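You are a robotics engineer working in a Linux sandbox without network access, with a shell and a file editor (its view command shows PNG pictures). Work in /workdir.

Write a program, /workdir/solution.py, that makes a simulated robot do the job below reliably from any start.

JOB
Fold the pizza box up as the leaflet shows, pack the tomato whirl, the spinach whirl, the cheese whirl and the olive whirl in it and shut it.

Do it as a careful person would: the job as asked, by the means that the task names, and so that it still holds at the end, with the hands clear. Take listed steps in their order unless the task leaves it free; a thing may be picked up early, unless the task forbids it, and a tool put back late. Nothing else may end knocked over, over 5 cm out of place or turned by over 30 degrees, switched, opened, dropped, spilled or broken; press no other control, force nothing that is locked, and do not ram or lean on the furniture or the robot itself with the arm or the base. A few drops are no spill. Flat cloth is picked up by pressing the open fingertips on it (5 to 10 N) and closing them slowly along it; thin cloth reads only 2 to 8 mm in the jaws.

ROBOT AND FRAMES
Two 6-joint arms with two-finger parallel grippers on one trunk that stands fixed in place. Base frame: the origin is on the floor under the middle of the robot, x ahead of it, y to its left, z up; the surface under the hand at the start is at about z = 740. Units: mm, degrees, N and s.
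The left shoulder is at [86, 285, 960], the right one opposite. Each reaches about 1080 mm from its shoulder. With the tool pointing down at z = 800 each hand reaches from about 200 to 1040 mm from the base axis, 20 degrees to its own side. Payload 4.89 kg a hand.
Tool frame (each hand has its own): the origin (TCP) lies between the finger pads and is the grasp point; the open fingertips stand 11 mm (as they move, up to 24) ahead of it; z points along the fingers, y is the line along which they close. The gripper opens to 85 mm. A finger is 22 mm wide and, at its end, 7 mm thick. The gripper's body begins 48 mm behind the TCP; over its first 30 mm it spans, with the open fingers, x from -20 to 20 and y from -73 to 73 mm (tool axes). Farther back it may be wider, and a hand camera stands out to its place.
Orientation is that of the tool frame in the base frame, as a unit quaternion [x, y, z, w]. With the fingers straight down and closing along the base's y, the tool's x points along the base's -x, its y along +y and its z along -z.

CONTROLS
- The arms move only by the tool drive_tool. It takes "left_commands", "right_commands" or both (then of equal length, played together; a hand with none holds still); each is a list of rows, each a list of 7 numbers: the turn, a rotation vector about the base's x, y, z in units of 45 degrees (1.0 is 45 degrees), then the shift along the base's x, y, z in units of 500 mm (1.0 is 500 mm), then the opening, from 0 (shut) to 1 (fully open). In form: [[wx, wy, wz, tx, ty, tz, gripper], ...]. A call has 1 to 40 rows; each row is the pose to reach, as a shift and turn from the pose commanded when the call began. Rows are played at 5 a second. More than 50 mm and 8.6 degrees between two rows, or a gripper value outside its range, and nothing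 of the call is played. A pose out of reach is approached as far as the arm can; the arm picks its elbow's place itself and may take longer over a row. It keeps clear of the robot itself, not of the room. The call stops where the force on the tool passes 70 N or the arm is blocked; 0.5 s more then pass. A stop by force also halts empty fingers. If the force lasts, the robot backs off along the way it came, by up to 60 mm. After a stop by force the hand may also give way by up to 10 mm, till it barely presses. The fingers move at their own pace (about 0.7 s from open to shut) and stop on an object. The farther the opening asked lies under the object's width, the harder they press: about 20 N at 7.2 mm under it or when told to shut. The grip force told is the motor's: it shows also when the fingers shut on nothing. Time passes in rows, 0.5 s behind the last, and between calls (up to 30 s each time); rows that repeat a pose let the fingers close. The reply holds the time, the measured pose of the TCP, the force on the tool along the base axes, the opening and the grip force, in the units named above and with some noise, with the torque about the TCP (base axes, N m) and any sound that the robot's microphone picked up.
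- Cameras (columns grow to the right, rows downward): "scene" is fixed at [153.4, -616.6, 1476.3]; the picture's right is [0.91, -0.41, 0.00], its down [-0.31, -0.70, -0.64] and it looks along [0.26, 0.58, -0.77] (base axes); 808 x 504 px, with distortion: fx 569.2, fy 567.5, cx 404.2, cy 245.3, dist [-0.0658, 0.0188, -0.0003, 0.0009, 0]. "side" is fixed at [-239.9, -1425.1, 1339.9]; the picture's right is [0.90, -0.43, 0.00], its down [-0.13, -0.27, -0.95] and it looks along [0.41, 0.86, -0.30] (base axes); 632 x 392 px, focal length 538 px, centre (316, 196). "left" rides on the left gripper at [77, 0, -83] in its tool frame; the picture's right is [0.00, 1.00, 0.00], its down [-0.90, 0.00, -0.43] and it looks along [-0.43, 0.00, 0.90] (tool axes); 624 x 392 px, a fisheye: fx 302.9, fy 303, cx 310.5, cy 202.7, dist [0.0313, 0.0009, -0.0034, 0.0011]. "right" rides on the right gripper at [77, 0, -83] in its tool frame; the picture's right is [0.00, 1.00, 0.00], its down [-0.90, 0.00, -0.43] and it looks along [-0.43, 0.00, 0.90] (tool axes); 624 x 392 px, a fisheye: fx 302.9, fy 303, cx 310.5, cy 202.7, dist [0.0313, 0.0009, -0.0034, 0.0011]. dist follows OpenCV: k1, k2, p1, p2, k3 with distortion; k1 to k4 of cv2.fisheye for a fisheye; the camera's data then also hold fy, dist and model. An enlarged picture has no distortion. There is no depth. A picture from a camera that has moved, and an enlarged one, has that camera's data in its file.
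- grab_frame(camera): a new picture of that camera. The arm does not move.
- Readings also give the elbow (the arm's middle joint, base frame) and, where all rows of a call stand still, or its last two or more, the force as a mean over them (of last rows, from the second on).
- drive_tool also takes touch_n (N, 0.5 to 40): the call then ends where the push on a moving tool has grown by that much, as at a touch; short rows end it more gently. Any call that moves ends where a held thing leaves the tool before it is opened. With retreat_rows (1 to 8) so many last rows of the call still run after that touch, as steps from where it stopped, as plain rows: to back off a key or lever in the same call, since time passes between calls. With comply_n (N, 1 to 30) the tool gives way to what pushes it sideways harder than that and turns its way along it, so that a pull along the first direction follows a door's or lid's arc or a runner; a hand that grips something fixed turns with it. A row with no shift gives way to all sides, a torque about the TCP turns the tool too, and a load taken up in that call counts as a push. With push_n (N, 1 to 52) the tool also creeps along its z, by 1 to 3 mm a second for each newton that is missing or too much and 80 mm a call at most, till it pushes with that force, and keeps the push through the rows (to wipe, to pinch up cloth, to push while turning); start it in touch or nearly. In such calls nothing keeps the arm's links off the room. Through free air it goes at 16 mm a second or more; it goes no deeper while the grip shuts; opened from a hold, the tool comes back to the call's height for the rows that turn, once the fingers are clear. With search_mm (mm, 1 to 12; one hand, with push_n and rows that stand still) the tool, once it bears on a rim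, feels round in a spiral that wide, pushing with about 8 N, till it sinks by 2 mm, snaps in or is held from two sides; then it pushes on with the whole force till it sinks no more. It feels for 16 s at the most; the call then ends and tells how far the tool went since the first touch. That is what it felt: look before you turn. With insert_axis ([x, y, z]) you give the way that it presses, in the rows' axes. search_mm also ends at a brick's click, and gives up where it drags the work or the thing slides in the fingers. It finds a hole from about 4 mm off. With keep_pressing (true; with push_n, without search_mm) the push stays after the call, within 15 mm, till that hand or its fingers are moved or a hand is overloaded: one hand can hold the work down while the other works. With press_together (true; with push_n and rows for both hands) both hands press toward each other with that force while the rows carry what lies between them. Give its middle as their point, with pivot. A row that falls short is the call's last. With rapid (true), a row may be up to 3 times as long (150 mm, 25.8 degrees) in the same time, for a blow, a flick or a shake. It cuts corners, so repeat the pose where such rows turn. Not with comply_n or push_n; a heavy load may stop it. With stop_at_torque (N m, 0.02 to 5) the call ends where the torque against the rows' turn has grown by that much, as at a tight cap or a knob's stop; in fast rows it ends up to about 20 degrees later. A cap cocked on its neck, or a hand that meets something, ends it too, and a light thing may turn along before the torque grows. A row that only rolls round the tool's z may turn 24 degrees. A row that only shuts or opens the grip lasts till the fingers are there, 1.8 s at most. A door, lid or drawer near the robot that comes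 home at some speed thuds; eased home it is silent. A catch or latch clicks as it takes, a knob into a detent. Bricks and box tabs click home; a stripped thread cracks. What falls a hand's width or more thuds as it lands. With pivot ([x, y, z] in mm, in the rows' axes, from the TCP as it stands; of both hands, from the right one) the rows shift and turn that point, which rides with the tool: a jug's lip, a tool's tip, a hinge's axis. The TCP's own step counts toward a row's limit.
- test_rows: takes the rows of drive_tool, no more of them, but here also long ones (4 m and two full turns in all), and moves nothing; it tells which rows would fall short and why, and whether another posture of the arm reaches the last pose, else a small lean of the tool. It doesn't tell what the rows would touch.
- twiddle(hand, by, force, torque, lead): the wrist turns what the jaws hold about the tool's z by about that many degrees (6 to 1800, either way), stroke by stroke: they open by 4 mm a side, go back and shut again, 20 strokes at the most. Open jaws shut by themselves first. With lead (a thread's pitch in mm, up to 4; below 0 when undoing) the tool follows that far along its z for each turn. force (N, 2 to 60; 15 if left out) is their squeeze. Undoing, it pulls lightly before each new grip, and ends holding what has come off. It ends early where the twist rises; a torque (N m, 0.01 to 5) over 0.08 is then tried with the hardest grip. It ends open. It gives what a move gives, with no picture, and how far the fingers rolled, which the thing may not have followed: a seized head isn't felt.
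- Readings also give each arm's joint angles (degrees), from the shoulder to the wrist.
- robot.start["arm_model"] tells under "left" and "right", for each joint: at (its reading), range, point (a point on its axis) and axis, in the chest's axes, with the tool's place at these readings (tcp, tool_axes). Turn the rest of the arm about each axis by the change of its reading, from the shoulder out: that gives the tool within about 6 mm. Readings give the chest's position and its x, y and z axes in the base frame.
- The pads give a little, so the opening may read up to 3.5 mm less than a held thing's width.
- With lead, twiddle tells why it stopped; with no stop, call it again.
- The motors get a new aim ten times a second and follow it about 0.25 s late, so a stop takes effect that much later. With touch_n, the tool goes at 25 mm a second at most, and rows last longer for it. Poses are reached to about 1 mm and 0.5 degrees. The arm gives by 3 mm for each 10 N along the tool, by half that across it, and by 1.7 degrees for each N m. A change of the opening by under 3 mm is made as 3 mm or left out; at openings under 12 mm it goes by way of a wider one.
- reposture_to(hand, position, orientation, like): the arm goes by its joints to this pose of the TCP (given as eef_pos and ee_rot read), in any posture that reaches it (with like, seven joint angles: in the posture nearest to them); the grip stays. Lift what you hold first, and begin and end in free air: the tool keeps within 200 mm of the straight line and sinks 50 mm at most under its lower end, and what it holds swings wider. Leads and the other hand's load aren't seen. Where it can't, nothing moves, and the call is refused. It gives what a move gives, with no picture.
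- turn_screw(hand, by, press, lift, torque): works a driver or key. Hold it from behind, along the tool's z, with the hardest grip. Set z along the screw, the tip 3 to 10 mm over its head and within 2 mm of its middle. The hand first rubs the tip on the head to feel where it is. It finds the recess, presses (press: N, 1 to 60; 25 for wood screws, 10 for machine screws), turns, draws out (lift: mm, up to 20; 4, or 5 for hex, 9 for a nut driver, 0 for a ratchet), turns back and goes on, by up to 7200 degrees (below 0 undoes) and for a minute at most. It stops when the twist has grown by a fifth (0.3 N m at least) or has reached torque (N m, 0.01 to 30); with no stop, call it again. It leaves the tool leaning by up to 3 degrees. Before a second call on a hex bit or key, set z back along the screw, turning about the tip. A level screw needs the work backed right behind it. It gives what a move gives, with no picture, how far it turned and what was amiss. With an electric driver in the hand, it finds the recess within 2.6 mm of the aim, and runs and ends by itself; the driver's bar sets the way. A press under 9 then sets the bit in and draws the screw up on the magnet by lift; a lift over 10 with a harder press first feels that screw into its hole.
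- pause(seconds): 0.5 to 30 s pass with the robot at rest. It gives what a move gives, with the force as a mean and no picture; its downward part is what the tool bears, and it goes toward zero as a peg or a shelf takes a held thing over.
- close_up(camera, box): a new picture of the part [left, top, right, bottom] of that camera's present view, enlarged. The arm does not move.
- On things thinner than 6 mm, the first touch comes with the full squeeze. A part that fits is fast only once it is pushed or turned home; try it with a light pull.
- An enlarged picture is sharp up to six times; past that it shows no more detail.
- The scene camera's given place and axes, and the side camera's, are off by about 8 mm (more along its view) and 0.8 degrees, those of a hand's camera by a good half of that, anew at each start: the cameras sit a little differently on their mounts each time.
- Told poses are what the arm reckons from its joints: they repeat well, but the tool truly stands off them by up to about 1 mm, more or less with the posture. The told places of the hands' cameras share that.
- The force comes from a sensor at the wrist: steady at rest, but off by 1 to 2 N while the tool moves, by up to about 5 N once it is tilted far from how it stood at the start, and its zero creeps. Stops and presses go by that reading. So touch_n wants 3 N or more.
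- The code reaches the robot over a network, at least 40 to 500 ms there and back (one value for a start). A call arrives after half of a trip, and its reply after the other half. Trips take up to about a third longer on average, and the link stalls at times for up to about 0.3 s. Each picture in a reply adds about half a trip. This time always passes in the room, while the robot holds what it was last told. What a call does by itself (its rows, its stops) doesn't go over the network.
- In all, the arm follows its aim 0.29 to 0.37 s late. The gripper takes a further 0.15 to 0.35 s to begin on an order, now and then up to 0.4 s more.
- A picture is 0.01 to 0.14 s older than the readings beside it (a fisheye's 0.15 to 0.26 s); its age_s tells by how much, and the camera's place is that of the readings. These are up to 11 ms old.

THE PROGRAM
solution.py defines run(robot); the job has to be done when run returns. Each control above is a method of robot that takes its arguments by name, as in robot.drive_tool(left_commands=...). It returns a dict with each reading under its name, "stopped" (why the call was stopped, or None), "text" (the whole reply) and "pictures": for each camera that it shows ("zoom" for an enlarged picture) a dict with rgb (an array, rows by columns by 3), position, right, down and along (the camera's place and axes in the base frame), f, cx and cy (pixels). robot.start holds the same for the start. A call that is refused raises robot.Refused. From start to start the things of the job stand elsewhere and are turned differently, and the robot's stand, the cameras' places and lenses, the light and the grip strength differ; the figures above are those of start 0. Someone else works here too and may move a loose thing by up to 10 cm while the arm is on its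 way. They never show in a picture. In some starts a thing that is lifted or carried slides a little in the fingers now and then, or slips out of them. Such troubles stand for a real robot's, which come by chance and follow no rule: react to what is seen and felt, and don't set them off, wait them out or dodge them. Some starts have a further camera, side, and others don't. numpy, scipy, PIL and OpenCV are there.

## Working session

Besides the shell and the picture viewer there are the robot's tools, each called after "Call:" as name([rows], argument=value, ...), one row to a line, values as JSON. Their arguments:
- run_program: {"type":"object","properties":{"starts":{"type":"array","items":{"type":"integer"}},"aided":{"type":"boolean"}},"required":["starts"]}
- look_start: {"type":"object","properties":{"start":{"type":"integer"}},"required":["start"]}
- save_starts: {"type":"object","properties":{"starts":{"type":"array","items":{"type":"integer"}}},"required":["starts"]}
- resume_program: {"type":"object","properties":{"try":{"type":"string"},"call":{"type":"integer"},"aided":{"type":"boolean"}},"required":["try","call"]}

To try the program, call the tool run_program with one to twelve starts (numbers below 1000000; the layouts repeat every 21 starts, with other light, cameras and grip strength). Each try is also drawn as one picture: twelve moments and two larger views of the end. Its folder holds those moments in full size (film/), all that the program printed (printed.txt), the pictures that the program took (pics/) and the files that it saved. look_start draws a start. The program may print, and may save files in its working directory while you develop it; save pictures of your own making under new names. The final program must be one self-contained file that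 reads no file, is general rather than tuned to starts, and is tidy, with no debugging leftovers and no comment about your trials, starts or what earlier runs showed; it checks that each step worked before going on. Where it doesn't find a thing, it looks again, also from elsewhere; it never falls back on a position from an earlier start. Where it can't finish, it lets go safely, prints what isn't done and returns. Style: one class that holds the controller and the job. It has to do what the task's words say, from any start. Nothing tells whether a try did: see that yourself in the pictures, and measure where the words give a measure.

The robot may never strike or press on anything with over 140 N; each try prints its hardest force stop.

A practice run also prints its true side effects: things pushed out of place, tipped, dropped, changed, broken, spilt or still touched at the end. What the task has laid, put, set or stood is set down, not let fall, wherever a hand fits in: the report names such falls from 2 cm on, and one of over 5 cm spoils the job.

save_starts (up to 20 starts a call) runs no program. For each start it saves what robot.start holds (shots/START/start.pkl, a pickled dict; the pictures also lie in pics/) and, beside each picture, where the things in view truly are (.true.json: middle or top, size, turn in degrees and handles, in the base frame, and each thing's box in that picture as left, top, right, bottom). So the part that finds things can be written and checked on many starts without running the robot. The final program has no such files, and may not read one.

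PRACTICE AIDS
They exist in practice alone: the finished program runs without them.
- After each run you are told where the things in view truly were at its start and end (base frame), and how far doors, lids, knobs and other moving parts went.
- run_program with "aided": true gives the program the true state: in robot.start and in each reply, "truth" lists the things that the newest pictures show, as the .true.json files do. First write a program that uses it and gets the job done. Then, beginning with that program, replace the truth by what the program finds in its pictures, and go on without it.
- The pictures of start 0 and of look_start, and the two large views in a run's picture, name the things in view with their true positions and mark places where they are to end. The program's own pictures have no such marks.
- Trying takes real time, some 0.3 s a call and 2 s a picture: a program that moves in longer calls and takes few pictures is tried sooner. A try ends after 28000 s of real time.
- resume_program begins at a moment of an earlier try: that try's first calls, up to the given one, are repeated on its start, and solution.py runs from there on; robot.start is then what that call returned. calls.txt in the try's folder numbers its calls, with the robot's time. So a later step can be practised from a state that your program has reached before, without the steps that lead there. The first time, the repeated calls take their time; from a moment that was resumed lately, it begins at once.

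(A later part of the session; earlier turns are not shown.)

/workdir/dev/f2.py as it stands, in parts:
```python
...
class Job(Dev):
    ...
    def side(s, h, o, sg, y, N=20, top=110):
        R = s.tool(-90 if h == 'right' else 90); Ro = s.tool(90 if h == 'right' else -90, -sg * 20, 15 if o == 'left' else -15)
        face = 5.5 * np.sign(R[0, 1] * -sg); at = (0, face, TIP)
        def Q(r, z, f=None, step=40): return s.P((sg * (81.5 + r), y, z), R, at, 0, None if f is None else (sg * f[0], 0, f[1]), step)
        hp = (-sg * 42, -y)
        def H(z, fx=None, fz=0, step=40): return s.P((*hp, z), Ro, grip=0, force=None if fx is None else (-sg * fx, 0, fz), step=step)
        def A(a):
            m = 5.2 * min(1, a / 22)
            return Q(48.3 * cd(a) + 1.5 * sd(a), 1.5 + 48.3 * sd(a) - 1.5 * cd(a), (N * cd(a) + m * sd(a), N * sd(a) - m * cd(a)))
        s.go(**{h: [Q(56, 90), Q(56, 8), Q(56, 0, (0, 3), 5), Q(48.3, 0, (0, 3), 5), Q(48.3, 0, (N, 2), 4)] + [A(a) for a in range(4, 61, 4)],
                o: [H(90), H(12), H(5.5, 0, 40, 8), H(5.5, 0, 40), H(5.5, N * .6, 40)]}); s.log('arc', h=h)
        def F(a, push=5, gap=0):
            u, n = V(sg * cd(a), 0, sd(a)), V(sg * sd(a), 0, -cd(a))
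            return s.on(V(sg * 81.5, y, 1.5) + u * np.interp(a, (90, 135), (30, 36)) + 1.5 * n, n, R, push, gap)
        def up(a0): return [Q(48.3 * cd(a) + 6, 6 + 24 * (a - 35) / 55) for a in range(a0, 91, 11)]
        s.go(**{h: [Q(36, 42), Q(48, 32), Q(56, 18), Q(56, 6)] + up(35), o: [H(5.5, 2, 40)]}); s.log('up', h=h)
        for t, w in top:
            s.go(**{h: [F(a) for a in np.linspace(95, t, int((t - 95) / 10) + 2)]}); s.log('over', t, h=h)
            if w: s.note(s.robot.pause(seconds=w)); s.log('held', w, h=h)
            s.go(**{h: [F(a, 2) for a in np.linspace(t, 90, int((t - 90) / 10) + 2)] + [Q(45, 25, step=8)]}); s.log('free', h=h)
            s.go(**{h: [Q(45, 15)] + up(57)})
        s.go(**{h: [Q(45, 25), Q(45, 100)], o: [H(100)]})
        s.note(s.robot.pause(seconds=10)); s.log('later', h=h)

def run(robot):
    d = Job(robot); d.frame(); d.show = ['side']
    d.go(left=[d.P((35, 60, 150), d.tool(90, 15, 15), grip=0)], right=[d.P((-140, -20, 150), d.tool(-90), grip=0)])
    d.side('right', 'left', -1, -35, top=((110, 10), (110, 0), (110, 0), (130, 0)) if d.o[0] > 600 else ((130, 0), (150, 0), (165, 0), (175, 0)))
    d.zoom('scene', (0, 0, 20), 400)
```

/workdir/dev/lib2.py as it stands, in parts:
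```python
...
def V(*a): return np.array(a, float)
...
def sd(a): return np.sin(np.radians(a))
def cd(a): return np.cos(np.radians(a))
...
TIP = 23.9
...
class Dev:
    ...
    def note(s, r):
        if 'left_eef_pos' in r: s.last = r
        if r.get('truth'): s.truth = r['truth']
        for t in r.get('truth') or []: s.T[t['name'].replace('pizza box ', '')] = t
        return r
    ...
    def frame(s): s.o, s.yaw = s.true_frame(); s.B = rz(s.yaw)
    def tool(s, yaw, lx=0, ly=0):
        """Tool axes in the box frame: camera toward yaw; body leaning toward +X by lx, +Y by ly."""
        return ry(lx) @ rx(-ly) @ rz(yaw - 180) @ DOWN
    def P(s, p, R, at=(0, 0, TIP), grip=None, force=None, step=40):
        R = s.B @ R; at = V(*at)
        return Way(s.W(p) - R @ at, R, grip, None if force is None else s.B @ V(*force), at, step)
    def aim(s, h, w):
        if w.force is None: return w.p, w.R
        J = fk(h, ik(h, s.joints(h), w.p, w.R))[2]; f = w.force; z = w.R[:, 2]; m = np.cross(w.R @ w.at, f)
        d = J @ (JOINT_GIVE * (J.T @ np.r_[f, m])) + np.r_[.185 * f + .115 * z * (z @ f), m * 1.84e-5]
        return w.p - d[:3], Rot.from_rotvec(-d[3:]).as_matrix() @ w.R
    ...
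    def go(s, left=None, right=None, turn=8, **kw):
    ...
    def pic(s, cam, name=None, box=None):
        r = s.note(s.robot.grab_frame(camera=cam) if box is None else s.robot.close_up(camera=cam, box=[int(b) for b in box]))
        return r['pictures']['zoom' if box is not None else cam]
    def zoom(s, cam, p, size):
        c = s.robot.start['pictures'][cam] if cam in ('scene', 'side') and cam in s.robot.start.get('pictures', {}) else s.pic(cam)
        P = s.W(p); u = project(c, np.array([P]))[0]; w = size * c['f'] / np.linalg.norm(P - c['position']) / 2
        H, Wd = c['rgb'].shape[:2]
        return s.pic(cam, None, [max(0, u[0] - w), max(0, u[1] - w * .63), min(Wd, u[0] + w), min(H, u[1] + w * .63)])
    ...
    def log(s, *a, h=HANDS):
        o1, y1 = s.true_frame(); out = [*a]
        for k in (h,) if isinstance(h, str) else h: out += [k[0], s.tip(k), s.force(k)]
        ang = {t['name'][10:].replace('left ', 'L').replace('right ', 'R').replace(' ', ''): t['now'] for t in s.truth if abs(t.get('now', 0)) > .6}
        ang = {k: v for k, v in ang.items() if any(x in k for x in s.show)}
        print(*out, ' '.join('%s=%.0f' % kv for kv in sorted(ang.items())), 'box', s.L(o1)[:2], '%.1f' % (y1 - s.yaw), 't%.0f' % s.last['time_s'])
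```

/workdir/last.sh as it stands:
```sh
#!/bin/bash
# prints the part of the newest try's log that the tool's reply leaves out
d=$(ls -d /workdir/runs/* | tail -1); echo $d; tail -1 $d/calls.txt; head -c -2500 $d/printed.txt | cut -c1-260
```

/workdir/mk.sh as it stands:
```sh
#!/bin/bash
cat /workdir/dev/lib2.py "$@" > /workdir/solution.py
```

Call:
run_program(starts=[5,1], aided=true)

```text
start 5: the program ran to its end; ended at 64 s after 19 calls; force stops 0; side effects: none; picture: runs/014_start5/film.png
truly, at the start (base frame, mm): pizza box middle [621.0, -59.0, 741.0], turned 176.0 degrees; tomato whirl middle [577.0, 349.0, 761.0], turned 125.0 degrees; pizza box inside top [621.0, -61.0, 743.0], turned 176.0 degrees; spinach whirl middle [626.0, 279.0, 761.0], turned -165.0 degrees; cheese whirl middle [651.0, 401.0, 761.0], turned -95.0 degrees; olive whirl middle [700.0, 330.0, 761.0], turned -25.0 degrees; cooling board middle [638.0, 340.0, 745.0], turned 125.0 degrees; pizza box right side middle [516.0, -52.0, 741.0], turned to 0.0 degrees (shut 90.0, open 0.0); pizza box right back ear middle [509.0, -162.0, 741.0], turned to 0.0 degrees (shut 90.0, open 0.0); pizza box back wall middle [614.0, -170.0, 741.0], turned to -0.0 degrees (shut 90.0, open 0.0); pizza box right front ear middle [524.0, 60.0, 741.0], turned to -0.0 degrees (shut 90.0, open 0.0); pizza box front wall middle [629.0, 51.0, 741.0], turned to -0.0 degrees (shut 90.0, open 0.0); pizza box wall top middle [631.0, 78.0, 741.0], turned to -0.0 degrees (shut 90.0, open 0.0); pizza box left side middle [727.0, -67.0, 741.0], turned to 0.0 degrees (shut 90.0, open 0.0); pizza box inner wall middle [633.0, 105.0, 741.0], turned to 0.0 degrees (shut 90.0, open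 0.0); pizza box left back ear middle [719.0, -177.0, 741.0], turned to 0.0 degrees (shut 90.0, open 0.0)
truly, at the end (base frame, mm): pizza box middle [623.0, -59.0, 742.0], turned 177.0 degrees; tomato whirl middle [577.0, 349.0, 761.0], turned 125.0 degrees; pizza box inside top [623.0, -61.0, 743.0], turned 177.0 degrees; spinach whirl middle [626.0, 279.0, 761.0], turned -165.0 degrees; cheese whirl middle [651.0, 401.0, 761.0], turned -95.0 degrees; olive whirl middle [700.0, 330.0, 761.0], turned -25.0 degrees; pizza box right side middle [533.0, -54.0, 764.0], turned to 68.9 degrees (shut 90.0, open 0.0); pizza box right back ear middle [527.0, -164.0, 764.0], turned to 0.0 degrees (shut 90.0, open 0.0); pizza box left side middle [729.0, -65.0, 742.0], turned to 0.1 degrees (shut 90.0, open 0.0); pizza box front wall middle [629.0, 51.0, 742.0], turned to 0.1 degrees (shut 90.0, open 0.0); pizza box left front ear middle [734.0, 47.0, 742.0], turned to 0.1 degrees (shut 90.0, open 0.0); pizza box wall top middle [631.0, 79.0, 742.0], turned to -0.0 degrees (shut 90.0, open 0.0); pizza box inner wall middle [632.0, 106.0, 742.0], turned to -0.0 degrees (shut 90.0, open 0.0); pizza box right front ear middle [539.0, 58.0, 764.0], turned to 0.0 degrees (shut 90.0, open 0.0); pizza box back wall middle [617.0, -170.0, 742.0], turned to -0.0 degrees (shut 90.0, open 0.0); pizza box left back ear middle [722.0, -175.0, 742.0], turned to 0.1 degrees (shut 90.0, open 0.0)
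truly, parts that move: pizza box right side turns from 90 (shut) to 0 (open) degrees: 0 at the start, 0 to 129.2 on the way, 68.9 at the end; pizza box right back ear turns from 90 (shut) to 0 (open) degrees: 0 at the start, 0 to 0 on the way, 0 at the end; pizza box back wall turns from 90 (shut) to 0 (open) degrees: -0 at the start, -0 to 0.1 on the way, -0 at the end; pizza box right front ear turns from 90 (shut) to 0 (open) degrees: -0 at the start, -0 to -0 on the way, 0 at the end; pizza box front wall turns from 90 (shut) to 0 (open) degrees: -0 at the start, -0 to 0.1 on the way, 0.1 at the end; pizza box wall top turns from 90 (shut) to 0 (open) degrees: -0 at the start, -0 to -0 on the way, -0 at the end; pizza box left side turns from 90 (shut) to 0 (open) degrees: 0 at the start, 0 to 0.1 on the way, 0.1 at the end; pizza box inner wall turns from 90 (shut) to 0 (open) degrees: 0 at the start, 0 to 0 on the way, -0 at the end
arc r [-105.9  -35.8   40.2] [-10.3  -0.2   7. ] Rside=58 box [ 0.4 -0.4] 0.2 t10
up r [-89.7 -34.8  29. ] [-3.2  0.6 -2.6] Rside=88 box [ 1.6 -0.1] 0.5 t13
over 110 r [-80.1 -34.8  34.7] [-4.1 -0.1 -0.8] Rside=107 box [ 1.6 -0.1] 0.5 t14
held 10 r [-79.7 -34.8  34.8] [-3.8 -0.4 -0.4] Rside=107 box [ 1.6 -0.1] 0.5 t25
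free r [-125.9  -35.3   24.4] [-0.1 -0.1 -0.3] Rside=63 box [ 1.6 -0.1] 0.5 t29
over 110 r [-78.5 -35.4  34.9] [-3.7  0.5 -0.7] Rside=109 box [ 1.6 -0.1] 0.5 t32
free r [-125.5  -35.5   24.1] [ 0.2 -0.6 -0.5] Rside=63 box [ 1.6 -0.1] 0.5 t35
over 110 r [-79.  -35.4  34.4] [-3.4  0.3 -0.8] Rside=108 box [ 1.6 -0.1] 0.5 t38
free r [-125.8  -35.7   24.5] [ 0.4 -0.4 -0.3] Rside=63 box [ 1.6 -0.1] 0.5 t41
over 130 r [-62.9 -35.7  31.5] [-3.4 -0.3  0.8] Rside=129 box [ 1.6 -0.1] 0.5 t45
free r [-126.2  -35.    24.3] [0.4 0.  0. ] Rside=69 box [ 1.6 -0.1] 0.5 t48
later r [-126.   -34.9  100.1] [-0.2  0.1 -0.3] Rside=69 box [1.6 0.1] 0.5 t63

start 1: the program ran to its end; ended at 59 s after 18 calls; force stops 0; side effects: none; picture: runs/014_start1/film.png
truly, at the start (base frame, mm): pizza box middle [536.0, -57.0, 741.0], turned -174.0 degrees; tomato whirl middle [639.0, 231.0, 761.0], turned -93.0 degrees; pizza box inside top [536.0, -59.0, 743.0], turned -174.0 degrees; spinach whirl middle [643.0, 317.0, 761.0], turned -23.0 degrees; cheese whirl middle [549.0, 236.0, 761.0], turned 47.0 degrees; olive whirl middle [553.0, 322.0, 761.0], turned 117.0 degrees; pizza box back wall middle [548.0, -167.0, 741.0], turned to -0.0 degrees (shut 90.0, open 0.0); pizza box left side middle [641.0, -46.0, 741.0], turned to 0.0 degrees (shut 90.0, open 0.0); pizza box left back ear middle [653.0, -155.0, 741.0], turned to 0.0 degrees (shut 90.0, open 0.0); pizza box right side middle [431.0, -69.0, 741.0], turned to 0.0 degrees (shut 90.0, open 0.0); pizza box front wall middle [524.0, 53.0, 741.0], turned to -0.0 degrees (shut 90.0, open 0.0); pizza box right back ear middle [444.0, -178.0, 741.0], turned to 0.0 degrees (shut 90.0, open 0.0); pizza box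 wall top middle [521.0, 80.0, 741.0], turned to -0.0 degrees (shut 90.0, open 0.0); pizza box left front ear middle [629.0, 66.0, 741.0], turned to -0.0 degrees (shut 90.0, open 0.0); box leaflet middle [815.0, -86.0, 873.0], turned -79.0 degrees; pizza box right front ear middle [419.0, 43.0, 741.0], turned to -0.0 degrees (shut 90.0, open 0.0)
truly, at the end (base frame, mm): pizza box middle [537.0, -57.0, 741.0], turned -173.0 degrees; tomato whirl middle [639.0, 231.0, 761.0], turned -93.0 degrees; pizza box inside top [537.0, -58.0, 743.0], turned -173.0 degrees; spinach whirl middle [643.0, 317.0, 761.0], turned -23.0 degrees; cheese whirl middle [549.0, 236.0, 761.0], turned 47.0 degrees; olive whirl middle [553.0, 322.0, 761.0], turned 117.0 degrees; pizza box right side middle [455.0, -67.0, 766.0], turned to 88.6 degrees (shut 90.0, open 0.0); pizza box right back ear middle [452.0, -173.0, 765.0], turned to -38.4 degrees (shut 90.0, open 0.0); pizza box left side middle [641.0, -43.0, 742.0], turned to 0.1 degrees (shut 90.0, open 0.0); pizza box front wall middle [523.0, 53.0, 742.0], turned to 0.1 degrees (shut 90.0, open 0.0); pizza box left front ear middle [627.0, 68.0, 742.0], turned to 0.1 degrees (shut 90.0, open 0.0); pizza box wall top middle [519.0, 80.0, 742.0], turned to -0.0 degrees (shut 90.0, open 0.0); pizza box right front ear middle [424.0, 36.0, 765.0], turned to -38.4 degrees (shut 90.0, open 0.0); pizza box inner wall middle [516.0, 107.0, 742.0], turned to -0.0 degrees (shut 90.0, open 0.0); pizza box back wall middle [551.0, -166.0, 742.0], turned to 0.0 degrees (shut 90.0, open 0.0); pizza box left back ear middle [655.0, -153.0, 742.0], turned to 0.1 degrees (shut 90.0, open 0.0)
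truly, parts that move: pizza box back wall turns from 90 (shut) to 0 (open) degrees: -0 at the start, -0 to 0.2 on the way, 0 at the end; pizza box left side turns from 90 (shut) to 0 (open) degrees: 0 at the start, 0 to 0.1 on the way, 0.1 at the end; pizza box left back ear turns from 90 (shut) to 0 (open) degrees: 0 at the start, 0 to 0.1 on the way, 0.1 at the end; pizza box right side turns from 90 (shut) to 0 (open) degrees: 0 at the start, 0 to 161.2 on the way, 88.6 at the end; pizza box front wall turns from 90 (shut) to 0 (open) degrees: -0 at the start, -0 to 0.1 on the way, 0.1 at the end; pizza box right back ear turns from 90 (shut) to 0 (open) degrees: 0 at the start, -78.4 to 0 on the way, -38.4 at the end; pizza box wall top turns from 90 (shut) to 0 (open) degrees: -0 at the start, -0 to -0 on the way, -0 at the end; pizza box left front ear turns from 90 (shut) to 0 (open) degrees: -0 at the start, -0 to 0.1 on the way, 0.1 at the end
arc r [-106.7  -35.4   39.6] [-9.9 -0.4  6.6] Rside=57 box [ 0.8 -0.3] 0.3 t10
up r [-89.8 -34.4  29. ] [-4.   0.8 -1.9] Rside=88 box [ 2.  -0.2] 0.7 t13
over 130 r [-64.1 -34.8  31.6] [-4.7  0.3  0.5] Rside=128 box [ 2.  -0.2] 0.7 t15
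free r [-127.4  -34.6   24.8] [ 0.5  0.5 -0.4] Rside=65 box [ 2.  -0.2] 0.7 t18
over 150 r [-55.1 -34.9  24.5] [-10.6  -1.1   7.7] Rside=142 box [ 2.  -0.2] 0.7 t22
free r [-127.3  -34.5   25.2] [-0.1  0.1 -0.4] Rside=74 box [ 1.8 -0.2] 0.9 t26
over 165 r [-51.4 -34.9  19.7] [-17.7  -2.7  22.2] Rside=150 box [ 2.  -0.2] 0.7 t32
free r [-125.9  -34.8   25. ] [ 0.3 -0.1  0.1] Rside=82 box [ 2.  -0.2] 0.7 t35
over 175 r [-48.4 -34.8  13.4] [-12.5  -1.6  23.2] Rside=161 box [ 2.  -0.2] 0.7 t40
free r [-126.   -35.5   24.8] [-0.   0.5 -0.8] Rside=89 box [ 2.  -0.2] 0.7 t44
later r [-126.3  -34.8   99.8] [-0.9  0.1 -0.4] Rside=89 box [0.8 0.1] 1.0 t58
```

```bash
cd /workdir && python3 - <<'E'
s=open('dev/f2.py').read()
s=s.replace("top=((110, 10), (110, 0), (110, 0), (130, 0)) if d.o[0] > 600 else ((130, 0), (150, 0), (165, 0), (175, 0))","top=((133, 3), (133, 5), (133, 10), (133, 30)) if d.o[0] > 600 else ((136, 30), (136, 30))").replace("d.show = ['side']","d.show = ['side', 'ear']").replace("s.note(s.robot.pause(seconds=10)); s.log('later', h=h)","")
open('dev/f3.py','w').write(s)
E
./mk.sh dev/f3.py
```

```text
(no output)
```

Call:
run_program(starts=[5,1], aided=true)

```text
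start 5: the program ran to its end; ended at 95 s after 21 calls; force stops 0; side effects: none; picture: runs/015_start5/film.png
truly, at the start (base frame, mm): pizza box middle [621.0, -59.0, 741.0], turned 176.0 degrees; tomato whirl middle [577.0, 349.0, 761.0], turned 125.0 degrees; pizza box inside top [621.0, -61.0, 743.0], turned 176.0 degrees; spinach whirl middle [626.0, 279.0, 761.0], turned -165.0 degrees; cheese whirl middle [651.0, 401.0, 761.0], turned -95.0 degrees; olive whirl middle [700.0, 330.0, 761.0], turned -25.0 degrees; cooling board middle [638.0, 340.0, 745.0], turned 125.0 degrees; pizza box right side middle [516.0, -52.0, 741.0], turned to 0.0 degrees (shut 90.0, open 0.0); pizza box right back ear middle [509.0, -162.0, 741.0], turned to 0.0 degrees (shut 90.0, open 0.0); pizza box back wall middle [614.0, -170.0, 741.0], turned to -0.0 degrees (shut 90.0, open 0.0); pizza box right front ear middle [524.0, 60.0, 741.0], turned to -0.0 degrees (shut 90.0, open 0.0); pizza box front wall middle [629.0, 51.0, 741.0], turned to -0.0 degrees (shut 90.0, open 0.0); pizza box wall top middle [631.0, 78.0, 741.0], turned to -0.0 degrees (shut 90.0, open 0.0); pizza box left side middle [727.0, -67.0, 741.0], turned to 0.0 degrees (shut 90.0, open 0.0); pizza box inner wall middle [633.0, 105.0, 741.0], turned to 0.0 degrees (shut 90.0, open 0.0); pizza box left back ear middle [719.0, -177.0, 741.0], turned to 0.0 degrees (shut 90.0, open 0.0)
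truly, at the end (base frame, mm): pizza box middle [622.0, -59.0, 741.0], turned 177.0 degrees; tomato whirl middle [577.0, 349.0, 761.0], turned 125.0 degrees; pizza box inside top [622.0, -61.0, 743.0], turned 177.0 degrees; spinach whirl middle [626.0, 279.0, 761.0], turned -165.0 degrees; cheese whirl middle [651.0, 401.0, 761.0], turned -95.0 degrees; olive whirl middle [700.0, 330.0, 761.0], turned -25.0 degrees; pizza box right side middle [536.0, -55.0, 765.0], turned to 78.8 degrees (shut 90.0, open 0.0); pizza box right back ear middle [531.0, -165.0, 765.0], turned to 0.0 degrees (shut 90.0, open 0.0); pizza box left side middle [728.0, -64.0, 742.0], turned to 0.1 degrees (shut 90.0, open 0.0); pizza box front wall middle [628.0, 52.0, 742.0], turned to 0.1 degrees (shut 90.0, open 0.0); pizza box left front ear middle [733.0, 48.0, 742.0], turned to 0.1 degrees (shut 90.0, open 0.0); pizza box wall top middle [629.0, 79.0, 742.0], turned to -0.0 degrees (shut 90.0, open 0.0); pizza box inner wall middle [630.0, 106.0, 742.0], turned to -0.0 degrees (shut 90.0, open 0.0); pizza box right front ear middle [542.0, 57.0, 765.0], turned to 0.0 degrees (shut 90.0, open 0.0); pizza box back wall middle [617.0, -170.0, 741.0], turned to 0.0 degrees (shut 90.0, open 0.0); pizza box left back ear middle [722.0, -174.0, 742.0], turned to 0.1 degrees (shut 90.0, open 0.0)
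truly, parts that move: pizza box right side turns from 90 (shut) to 0 (open) degrees: 0 at the start, 0 to 132.4 on the way, 78.8 at the end; pizza box right back ear turns from 90 (shut) to 0 (open) degrees: 0 at the start, 0 to 0 on the way, 0 at the end; pizza box back wall turns from 90 (shut) to 0 (open) degrees: -0 at the start, -0 to 0.1 on the way, 0 at the end; pizza box right front ear turns from 90 (shut) to 0 (open) degrees: -0 at the start, -0 to -0 on the way, 0 at the end; pizza box front wall turns from 90 (shut) to 0 (open) degrees: -0 at the start, -0 to 0.1 on the way, 0.1 at the end; pizza box wall top turns from 90 (shut) to 0 (open) degrees: -0 at the start, -0 to -0 on the way, -0 at the end; pizza box left side turns from 90 (shut) to 0 (open) degrees: 0 at the start, 0 to 0.1 on the way, 0.1 at the end; pizza box inner wall turns from 90 (shut) to 0 (open) degrees: 0 at the start, 0 to 0 on the way, -0 at the end
arc r [-106.   -35.6   40.1] [-9.9 -0.2  7.1] Rside=57 box [ 0.6 -0.4] 0.3 t10
up r [-89.7 -34.7  29.1] [-3.2  0.8 -2.4] Rside=88 box [ 2.  -0.1] 0.7 t13
over 133 r [-61.3 -34.7  30.5] [-3.7 -0.1  0.8] Rside=131 box [ 2.  -0.1] 0.7 t15
held 3 r [-60.9 -34.7  30.4] [-3.5 -0.3  0.6] Rside=131 box [ 2.  -0.1] 0.7 t18
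free r [-126.6  -35.1   25.2] [ 0.2 -0.1  0.3] Rside=75 box [ 2.  -0.1] 0.7 t22
over 133 r [-60.  -35.3  30.9] [-3.5 -0.2  0. ] Rside=132 box [ 2.  -0.1] 0.7 t26
held 5 r [-59.8 -35.3  30.9] [-2.9  0.   0.8] Rside=132 box [ 2.  -0.1] 0.7 t32
free r [-126.   -34.8   25. ] [0.6 0.1 0. ] Rside=78 box [ 2.  -0.1] 0.7 t35
over 133 r [-60.3 -34.7  30.4] [-2.9 -0.5  0.4] Rside=132 box [ 2.  -0.1] 0.7 t39
held 10 r [-60.  -34.8  30.5] [-2.9 -0.5  0.7] Rside=132 box [ 2.  -0.1] 0.7 t50
free r [-126.3  -35.3   25.1] [ 0.2 -0.2 -0.1] Rside=78 box [ 2.  -0.1] 0.7 t53
over 133 r [-59.8 -35.1  30.8] [-3.3 -0.   0.4] Rside=132 box [ 2.  -0.1] 0.7 t57
held 30 r [-59.8 -35.1  31. ] [-2.   0.1  1.8] Rside=132 box [ 2.  -0.1] 0.7 t87
free r [-126.2  -34.5   25.5] [ 0.1 -0.6 -0.1] Rside=79 box [ 2.  -0.1] 0.7 t90

start 1: the program ran to its end; ended at 92 s after 13 calls; force stops 0; side effects: none; picture: runs/015_start1/film.png
truly, at the start (base frame, mm): pizza box middle [536.0, -57.0, 741.0], turned -174.0 degrees; tomato whirl middle [639.0, 231.0, 761.0], turned -93.0 degrees; pizza box inside top [536.0, -59.0, 743.0], turned -174.0 degrees; spinach whirl middle [643.0, 317.0, 761.0], turned -23.0 degrees; cheese whirl middle [549.0, 236.0, 761.0], turned 47.0 degrees; olive whirl middle [553.0, 322.0, 761.0], turned 117.0 degrees; pizza box back wall middle [548.0, -167.0, 741.0], turned to -0.0 degrees (shut 90.0, open 0.0); pizza box left side middle [641.0, -46.0, 741.0], turned to 0.0 degrees (shut 90.0, open 0.0); pizza box left back ear middle [653.0, -155.0, 741.0], turned to 0.0 degrees (shut 90.0, open 0.0); pizza box right side middle [431.0, -69.0, 741.0], turned to 0.0 degrees (shut 90.0, open 0.0); pizza box front wall middle [524.0, 53.0, 741.0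], turned to -0.0 degrees (shut 90.0, open 0.0); pizza box right back ear middle [444.0, -178.0, 741.0], turned to 0.0 degrees (shut 90.0, open 0.0); pizza box wall top middle [521.0, 80.0, 741.0], turned to -0.0 degrees (shut 90.0, open 0.0); pizza box left front ear middle [629.0, 66.0, 741.0], turned to -0.0 degrees (shut 90.0, open 0.0); box leaflet middle [815.0, -86.0, 873.0], turned -79.0 degrees; pizza box right front ear middle [419.0, 43.0, 741.0], turned to -0.0 degrees (shut 90.0, open 0.0)
truly, at the end (base frame, mm): pizza box middle [537.0, -57.0, 742.0], turned -173.0 degrees; tomato whirl middle [639.0, 231.0, 761.0], turned -93.0 degrees; pizza box inside top [538.0, -59.0, 743.0], turned -173.0 degrees; spinach whirl middle [643.0, 317.0, 761.0], turned -23.0 degrees; cheese whirl middle [549.0, 236.0, 761.0], turned 47.0 degrees; olive whirl middle [553.0, 322.0, 761.0], turned 117.0 degrees; pizza box right side middle [452.0, -68.0, 765.0], turned to 80.1 degrees (shut 90.0, open 0.0); pizza box right back ear middle [466.0, -177.0, 765.0], turned to -0.6 degrees (shut 90.0, open 0.0); pizza box left side middle [642.0, -43.0, 742.0], turned to 0.1 degrees (shut 90.0, open 0.0); pizza box front wall middle [523.0, 53.0, 742.0], turned to 0.1 degrees (shut 90.0, open 0.0); pizza box left front ear middle [628.0, 68.0, 742.0], turned to 0.1 degrees (shut 90.0, open 0.0); pizza box wall top middle [520.0, 80.0, 742.0], turned to -0.0 degrees (shut 90.0, open 0.0); pizza box inner wall middle [516.0, 107.0, 742.0], turned to -0.0 degrees (shut 90.0, open 0.0); pizza box right front ear middle [438.0, 44.0, 765.0], turned to -0.7 degrees (shut 90.0, open 0.0); pizza box back wall middle [552.0, -167.0, 742.0], turned to -0.0 degrees (shut 90.0, open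 0.0); pizza box left back ear middle [656.0, -153.0, 742.0], turned to 0.1 degrees (shut 90.0, open 0.0)
truly, parts that move: pizza box back wall turns from 90 (shut) to 0 (open) degrees: -0 at the start, -0 to 0.1 on the way, -0 at the end; pizza box left side turns from 90 (shut) to 0 (open) degrees: 0 at the start, 0 to 0.1 on the way, 0.1 at the end; pizza box left back ear turns from 90 (shut) to 0 (open) degrees: 0 at the start, 0 to 0.1 on the way, 0.1 at the end; pizza box right side turns from 90 (shut) to 0 (open) degrees: 0 at the start, 0 to 134.5 on the way, 80.1 at the end; pizza box front wall turns from 90 (shut) to 0 (open) degrees: -0 at the start, -0 to 0.1 on the way, 0.1 at the end; pizza box right back ear turns from 90 (shut) to 0 (open) degrees: 0 at the start, -0.6 to 0 on the way, -0.6 at the end; pizza box wall top turns from 90 (shut) to 0 (open) degrees: -0 at the start, -0 to -0 on the way, -0 at the end; pizza box left front ear turns from 90 (shut) to 0 (open) degrees: -0 at the start, -0 to 0.1 on the way, 0.1 at the end
arc r [-106.4  -35.3   39.7] [-10.5   0.7   6.8] Rside=57 box [ 0.8 -0.3] 0.3 t10
up r [-89.8 -35.   28.8] [-4.2  1.  -2. ] Rside=88 box [ 2.  -0.2] 0.7 t13
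over 136 r [-60.2 -34.9  28.7] [-4.2 -0.1  1.1] Rside=134 box [ 2.  -0.2] 0.7 t15
held 30 r [-59.7 -34.9  28.7] [-3.3 -0.   1.2] Rside=134 box [ 2.  -0.2] 0.7 t46
free r [-126.9  -35.    25.4] [-0.1  0.5 -0.8] Rside=80 box [ 1.8 -0.2] 0.9 t50
over 136 r [-58.6 -35.1  29.7] [-3.5  0.2  0.2] Rside=134 box [ 1.8 -0.2] 0.9 t54
held 30 r [-58.2 -35.1  29.6] [-3.2  0.8  0.8] Rfrontear=-1 Rside=134 box [ 1.8 -0.2] 0.9 t85
free r [-125.9  -35.2   25.1] [-0.2  0.2 -0.5] Rfrontear=-1 Rside=80 box [ 1.8 -0.2] 0.9 t88
```

```bash
cd /workdir
cat > dev/g1.py <<'E'
HULL = np.array([(a * x, b * y, z) for x, y, z in ((11, 5.5, 0), (11, 5.5, -24), (7, 12, -7), (7, 12, -24)) for a in (1, -1) for b in (1, -1)], float)
END = {'left': 1, 'right': -1}
OTHER = {'left': 'right', 'right': 'left'}
class Job(Dev):
    def wait(s, t): s.note(s.robot.pause(seconds=t))
    def upright(s, h, lean=0): return s.tool(90 * END[h], 0, lean * END[h])
    def holder(s, h, z=4.8, push=None, step=40):
        return s.P((0, 55 * END[h], z), s.upright(h, 20), grip=0, force=push, step=step)
    def hold(s, h):
        w = OTHER[h]
        s.go(**{w: [s.P((0, 110 * END[w], 110), s.upright(w), grip=0)], h: [s.holder(h, 110), s.holder(h, 14), s.holder(h, push=(0, 0, 42), step=8)]})
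    def side(s, h, sg, N=20, top=133):
        o = OTHER[h]; y = 8 * END[h]; R = s.upright(h); at = (0, 5.5 * np.sign(R[0, 1] * -sg), TIP)
        def Q(r, z, f=None, step=40): return s.P((sg * (81.5 + r), y, z), R, at, 0, None if f is None else (sg * f[0], 0, f[1]), step)
        def A(a, r, n, m): return Q(r * cd(a) + 1.5 * sd(a), 1.5 + r * sd(a) - 1.5 * cd(a), (n * cd(a) + m * sd(a), n * sd(a) - m * cd(a)))
        def H(f): return s.holder(o, push=(-sg * f, 0, 42))
        s.go(**{h: [Q(56, 110), Q(56, 8), Q(56, 0, (0, 3), 5)]})
        arc = list(range(5, 81, 5))
        s.go(**{h: [Q(48.3, 0, (0, 3), 5), Q(48.3, 0, (N, 2), 4)] + [A(a, 48.3, N - a / 16, 5.2 * min(1, a / 22)) for a in arc],
                o: [H(0), H(N * .8)] + [H(.8 * (N - a / 16) * cd(a) + 4 * sd(a)) for a in arc]}); s.log('arc')
        s.go(**{h: [A(a, 42, 0, 4) for a in np.linspace(88, top, 7)]}); s.log('over', h=h)
        s.wait(4)
        s.go(**{h: [A(a, 42, 0, 0) for a in np.linspace(top, 75, 6)] + [Q(25, 45), Q(25, 110)], o: [H(0)]}); s.log('free', h=h)
    def ear(s, h, sx, top=148, side=79):
        sy = END[h]; R = s.upright(h)
        u, m, y = V(sx * cd(side), 0, sd(side)), V(-sx * sd(side), 0, cd(side)), V(0, sy, 0)
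        def Q(a, up=0):
            e, n = y * cd(a) + m * sd(a), y * sd(a) - m * cd(a)
            return s.P(V(sx * 81.5, sy * 83.2, 1.5) + 20 * u + 38 * e + n * (1.5 + (HULL @ R.T @ -n).max()) + V(0, 0, up), R, grip=0)
        s.go(**{h: [Q(-15, 80), Q(-15)] + [Q(a) for a in np.linspace(0, top, 11)]}); s.log('ear', h=h)
        s.wait(4)
        s.go(**{h: [Q(a) for a in np.linspace(top, 70, 6)] + [Q(70, 80)]}); s.log('free', h=h)
    def edge_lift(s, h, sx, x, r, N, F, top, short):
        """Lifts an end of the blank by friction on its side edge."""
        o = OTHER[h]; sy = END[h]; R = s.tool(180); at = (11 * sx, 0, TIP)
        def Q(a, n=0, up=0, out=0, f=0, step=40):
            rr = r - short * min(1, a / 30)
            t = V(0, sy * sd(a), -cd(a)) * f
            return s.P((sx * (x + out), sy * (86.5 + rr * cd(a)), rr * sd(a) + up), R, at, 0, t + V(sx * n, 0, 3 if a == 0 and up == 0 else 0), step)
        s.go(**{h: [Q(0, up=100, out=8), Q(0, up=8, out=8), Q(0, out=8, step=5)]}); s.log('down', h=h)
        s.go(**{h: [Q(0, step=4), Q(0, N, step=3)], o: [s.holder(o, push=(0, 0, 48)), s.holder(o, push=(-sx * N, 0, 48))]}); s.log('push')
        for a0 in range(0, top, 30):
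            s.go(**{h: [Q(a, N, f=F * min(1, a / 25)) for a in range(a0 + 5, min(top, a0 + 30) + 1, 5)]}); s.log('arc', a0 + 30, h=h)
        s.wait(2)
        s.go(**{h: [Q(a, N, f=F * (a - 55) / 40) for a in range(top - 5, 54, -10)] + [Q(55, out=10), Q(55, out=10, up=50)], o: [s.holder(o, push=(-sx * N, 0, 48))] * 4 + [s.holder(o, push=(0, 0, 42))]}); s.log('free', h=h)
    def lift(s, h): s.go(**{h: [s.holder(h, 110)]})
E
cat > dev/h1.py <<'E'
def run(robot):
    d = Job(robot); d.frame(); d.show = ['side']
    d.hold('right'); d.side('left', 1); d.lift('right'); d.frame()
    d.hold('left'); d.side('right', -1); d.frame()
    d.show = ['side', 'backear']
    d.ear('right', -1); d.ear('right', 1); d.lift('left'); d.frame()
    d.show = ['side', 'frontear']
    d.hold('right'); d.ear('left', 1); d.ear('left', -1); d.frame()
    d.zoom('scene', (0, 0, 20), 400)
    d.show = ['side', 'front', 'wall']
    d.edge_lift('left', -1, 76, 85, 10, 2.8, 90, 1.5)
    d.zoom('scene', (0, 0, 20), 400)
E
./mk.sh dev/g1.py dev/h1.py
```

```text
(no output)
```

Call:
run_program(starts=[5], aided=true)

```text
start 5: the program ran to its end; ended at 118 s after 36 calls; force stops 0; side effects: pizza box is still touched; picture: runs/016_start5/film.png
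truly, at the start (base frame, mm): pizza box middle [621.0, -59.0, 741.0], turned 176.0 degrees; tomato whirl middle [577.0, 349.0, 761.0], turned 125.0 degrees; pizza box inside top [621.0, -61.0, 743.0], turned 176.0 degrees; spinach whirl middle [626.0, 279.0, 761.0], turned -165.0 degrees; cheese whirl middle [651.0, 401.0, 761.0], turned -95.0 degrees; olive whirl middle [700.0, 330.0, 761.0], turned -25.0 degrees; cooling board middle [638.0, 340.0, 745.0], turned 125.0 degrees; pizza box right side middle [516.0, -52.0, 741.0], turned to 0.0 degrees (shut 90.0, open 0.0); pizza box right back ear middle [509.0, -162.0, 741.0], turned to 0.0 degrees (shut 90.0, open 0.0); pizza box back wall middle [614.0, -170.0, 741.0], turned to -0.0 degrees (shut 90.0, open 0.0); pizza box right front ear middle [524.0, 60.0, 741.0], turned to -0.0 degrees (shut 90.0, open 0.0); pizza box front wall middle [629.0, 51.0, 741.0], turned to -0.0 degrees (shut 90.0, open 0.0); pizza box wall top middle [631.0, 78.0, 741.0], turned to -0.0 degrees (shut 90.0, open 0.0); pizza box left side middle [727.0, -67.0, 741.0], turned to 0.0 degrees (shut 90.0, open 0.0); pizza box inner wall middle [633.0, 105.0, 741.0], turned to 0.0 degrees (shut 90.0, open 0.0); pizza box left back ear middle [719.0, -177.0, 741.0], turned to 0.0 degrees (shut 90.0, open 0.0)
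truly, at the end (base frame, mm): pizza box middle [621.0, -60.0, 741.0], turned 176.0 degrees; tomato whirl middle [577.0, 349.0, 761.0], turned 125.0 degrees; pizza box inside top [621.0, -62.0, 743.0], turned 176.0 degrees; spinach whirl middle [626.0, 279.0, 761.0], turned -165.0 degrees; cheese whirl middle [651.0, 401.0, 761.0], turned -95.0 degrees; olive whirl middle [700.0, 330.0, 761.0], turned -25.0 degrees; pizza box back wall middle [613.0, -171.0, 741.0], turned to 0.5 degrees (shut 90.0, open 0.0); pizza box left back ear middle [678.0, -151.0, 772.0], turned to 83.1 degrees (shut 90.0, open 0.0); pizza box right back ear middle [552.0, -142.0, 772.0], turned to 83.3 degrees (shut 90.0, open 0.0); pizza box left side middle [710.0, -67.0, 765.0], turned to 73.1 degrees (shut 90.0, open 0.0); pizza box right side middle [533.0, -54.0, 764.0], turned to 71.8 degrees (shut 90.0, open 0.0); pizza box right front ear middle [567.0, 30.0, 773.0], turned to 83.9 degrees (shut 90.0, open 0.0); pizza box inner wall middle [632.0, 80.0, 799.0], turned to 1.3 degrees (shut 90.0, open 0.0); pizza box wall top middle [630.0, 62.0, 779.0], turned to 1.2 degrees (shut 90.0, open 0.0); pizza box lid middle [605.0, -276.0, 742.0], turned to -0.5 degrees (shut 90.0, open 0.0); pizza box left front ear middle [688.0, 21.0, 773.0], turned to 83.3 degrees (shut 90.0, open 0.0)
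truly, parts that move: pizza box right side turns from 90 (shut) to 0 (open) degrees: 0 at the start, 0 to 132.5 on the way, 71.8 at the end; pizza box right back ear turns from 90 (shut) to 0 (open) degrees: 0 at the start, 0 to 144.3 on the way, 83.3 at the end; pizza box back wall turns from 90 (shut) to 0 (open) degrees: -0 at the start, -0 to 0.5 on the way, 0.5 at the end; pizza box right front ear turns from 90 (shut) to 0 (open) degrees: -0 at the start, -0 to 145.1 on the way, 83.9 at the end; pizza box front wall turns from 90 (shut) to 0 (open) degrees: -0 at the start, -0 to 86.6 on the way, 45.7 at the end; pizza box wall top turns from 90 (shut) to 0 (open) degrees: -0 at the start, -0 to 5.6 on the way, 1.2 at the end; pizza box left side turns from 90 (shut) to 0 (open) degrees: 0 at the start, 0 to 134.2 on the way, 73.1 at the end; pizza box inner wall turns from 90 (shut) to 0 (open) degrees: 0 at the start, 0 to 4.2 on the way, 1.3 at the end
arc l [90.5  8.4 46.9] [ 6.5  0.4 12.4] r [ -1.  -55.2   5.8] [-7.7  2.7 49.8] Lside=79 box [ 0.  -0.2] 0.0 t14
over l [53.5  8.1 32.9] [ 2.3 -0.3  2.6] Lside=133 box [ 0.  -0.2] 0.0 t16
free l [106.6   8.5 109.5] [ 0.2 -1.  -0.1] Lside=77 box [ 0.  -0.2] 0.0 t23
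arc l [-0.2 55.8  6. ] [ 4.  -2.3 50.2] r [-90.8  -8.4  46.5] [-6.9 -1.8 11.4] Lside=77 Rside=78 box [0.2 0.2] 0.2 t37
over r [-53.5  -8.1  32.7] [-2.  -0.5  3.7] Lside=77 Rside=132 box [0.2 0.2] 0.2 t40
free r [-107.1   -7.9  109.6] [ 0.5  0.2 -0.4] Lside=77 Rside=76 box [0.2 0.2] 0.2 t47
ear r [-53.7 -58.7  27. ] [ 0.7 -1.  -0.1] Lside=77 Rbackear=144 Rside=73 box [0. 0.] 0.0 t51
free r [ -55.4 -110.   106.1] [ 0.3 -0.3 -0.2] Lside=77 Rbackear=83 Rside=72 box [0.2 0. ] -0.0 t58
ear r [ 53.4 -58.1  26.9] [-0.2 -1.   0.1] Lbackear=144 Lside=74 Rbackear=83 Rside=72 box [0.2 0. ] -0.0 t63
free r [  55.3 -110.4  107. ] [-0.5 -0.  -0.1] Lbackear=83 Lside=72 Rbackear=83 Rside=72 box [0.4 0. ] 0.2 t70
ear l [53.8 59.3 27.1] [-0.5  0.5 -0.4] Lfrontear=144 Lside=74 Rside=72 box [0.2 0.2] 0.2 t81
free l [ 55.2 110.4 105.8] [-0.   0.2 -0.3] Lfrontear=83 Lside=73 Rside=72 box [0.2 0. ] -0.0 t88
ear l [-53.8  58.5  27. ] [0.2 0.9 0.4] Lfrontear=83 Lside=73 Rfrontear=145 Rside=74 box [0.2 0. ] -0.0 t92
free l [-55.3 110.4 106.2] [-1.2 -0.4 -0.6] Lfrontear=83 Lside=73 Rfrontear=84 Rside=72 box [0.4 0. ] 0.0 t100
down l [-84.4 171.8   0.3] [-1.   0.2  6.4] Lside=73 Rfrontear=84 Rside=72 box [0. 0.] 0.0 t104
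push l [-75.8 171.7   0.2] [-13.    1.2   5.7] r [ -0.  -55.1   5.7] [ 6.1 -0.  60.6] Lside=73 Rfrontear=84 Rside=72 box [ 0.2 -0.4] -0.2 t106
arc 30 l [-74.2 159.6  41.6] [-6.   2.1 -1. ] Lside=73 Rfrontear=84 Rside=72 frontwall=26 innerwall=4 walltop=6 box [ 0.8 -0.6] -0.5 t108
arc 60 l [-74.  128.3  71.8] [-7.   1.9 -0.5] Lside=73 Rfrontear=84 Rside=72 frontwall=56 innerwall=4 walltop=6 box [ 0.8 -0.6] -0.5 t110
arc 90 l [-74.1  86.7  82.8] [-9.   1.4  0.7] Lside=73 Rfrontear=88 Rside=72 frontwall=86 innerwall=4 walltop=6 box [ 0.8 -0.4] -0.7 t112
free l [-86.9 134.5 117.7] [ 0.6 -0.3 -0.7] Lside=73 Rfrontear=84 Rside=72 frontwall=46 innerwall=1 walltop=1 box [ 1.2 -0.3] -0.9 t117
```

```bash
cd /workdir; ./last.sh; ls $(ls -d runs/* | tail -1)/pics
```

```text
/workdir/runs/016_start5
36 117.4 s close_up
000_left.json
000_left.png
000_right.json
000_right.png
000_scene.json
000_scene.png
000_side.json
000_side.png
041_zoom.json
041_zoom.png
052_zoom.json
052_zoom.png
```

```bash
cd /workdir; cat dev/mont.py; python3 dev/mont.py 2 800 runs/016_start5/pics/041_zoom.png runs/016_start5/pics/052_zoom.png; cat runs/016_start5/calls.txt | tail -14
```

```text
import sys,glob
from PIL import Image, ImageDraw
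def mont(fs,out,cols=2,w=800):
    ims=[Image.open(f).convert('RGB') for f in fs]
    h=max(int(im.size[1]*w/im.size[0]) for im in ims)
    rows=(len(ims)+cols-1)//cols
    W=Image.new('RGB',(cols*w,rows*h))
    for i,(im,f) in enumerate(zip(ims,fs)):
        im=im.resize((w,int(im.size[1]*w/im.size[0])),Image.LANCZOS)
        ImageDraw.Draw(im).text((3,3),f.split('/')[-1],fill=(255,255,0))
        W.paste(im,((i%cols)*w,(i//cols)*h))
    W.save(out)
if __name__=='__main__':
    cols,w=int(sys.argv[1]),int(sys.argv[2]); mont(sys.argv[3:],'/workdir/m.png',cols,w)
23 85.3 s pause
24 87.8 s drive_tool
25 92.3 s drive_tool
26 97.0 s pause
27 99.5 s drive_tool
28 99.7 s close_up
29 104.3 s drive_tool
30 105.9 s drive_tool
31 108.1 s drive_tool
32 110.1 s drive_tool
33 112.2 s drive_tool
34 114.9 s pause
35 117.2 s drive_tool
36 117.4 s close_up
```

View /workdir/m.png

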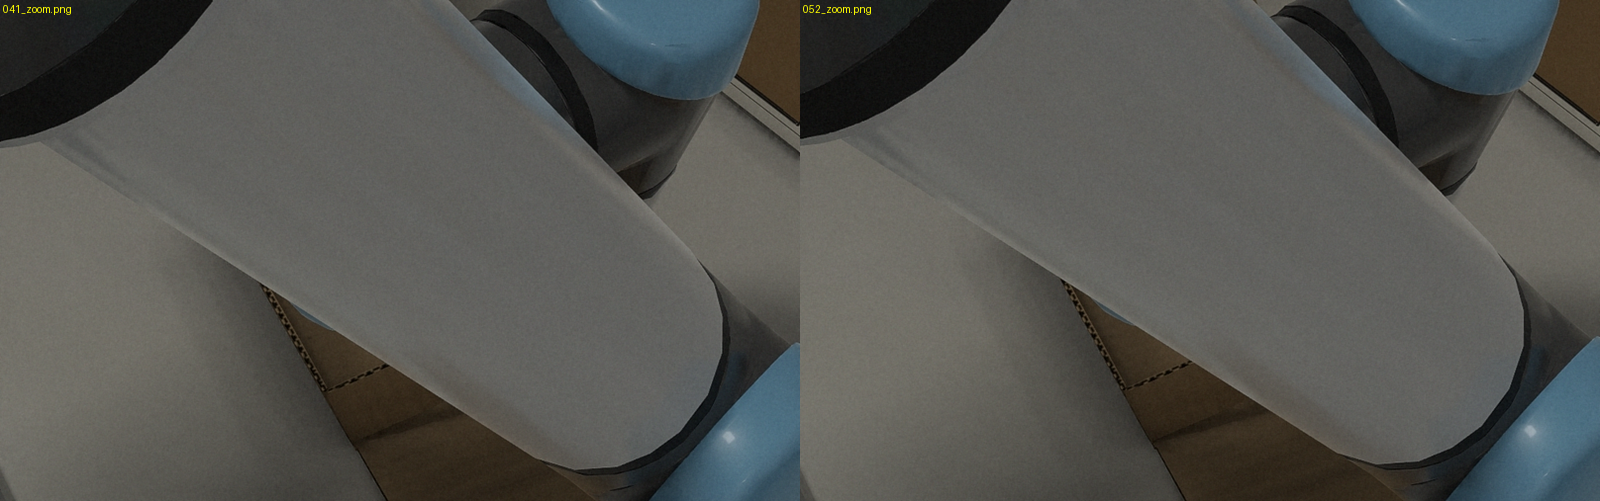

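```bash
cd /workdir && cat >> dev/g1.py <<'E'
    def roll(s, h='left', x=0):
        R = s.tool(180); g = 40; o = OTHER[h]; sgn = np.sign(R[1, 1])
        def I(y, z, f=None, g=g, step=40):
            """The inner finger's inner bottom edge."""
            return s.P((x, y, z), R, (0, -sgn * g / 2, 23.9 - 13 * (g / 85) ** 2), g, f, step)
        s.go(**{h: [I(185, 120), I(185, 55)] + [I(100 + 100 * cd(a), 100 * sd(a) - 15) for a in range(45, 91, 9)]}); s.log('up', h=h); s.pic(o)
        def A(a):
            return I(84 + 36 * cd(a) + np.interp(a, (90, 135, 180), (16, 7, 3)), 51 + 36 * sd(a) + np.interp(a, (90, 135, 180), (0, 1, 0)))
        for a0 in (90, 120, 150):
            s.go(**{h: [A(a0 + 10 * k) for k in (1, 2, 3)]}); s.log('over', a0 + 30, h=h); s.pic(o)
        s.go(**{h: [I(49, 38, step=5)]}); s.log('down', h=h); s.pic(o)
        s.go(**{h: [I(49, 25, step=5)]}); s.log('down', h=h); s.pic(o)
        s.go(**{h: [I(89 - k, 18, g=k) for k in (36, 32, 28, 24, 20)]}); s.log('close', s.last[h + '_opening'], h=h); s.pic(o)
        s.go(**{h: [I(83 - k / 2, 18, g=k) for k in (12, 0)]}); s.wait(1); s.log('close', s.last[h + '_opening'], s.last[h + '_grip_force'], h=h); s.pic(o)
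        s.go(**{h: [I(83 - 15, 18, g=30)]}); s.wait(1); s.log('open', h=h); s.pic(o)
        s.go(**{h: [I(83 - 15, 120, g=30)]}); s.log('free', h=h); s.pic(o); s.pic(h)
E
cat > dev/h2.py <<'E'
def run(robot):
    d = Job(robot); d.pic('scene'); d.frame(); d.show = ['side', 'front', 'wall']
    d.cmd['right'] = d.aim('right', d.holder('right', push=(0, 0, 42)))
    d.roll()
E
./mk.sh dev/g1.py dev/h2.py
```

```text
(no output)
```

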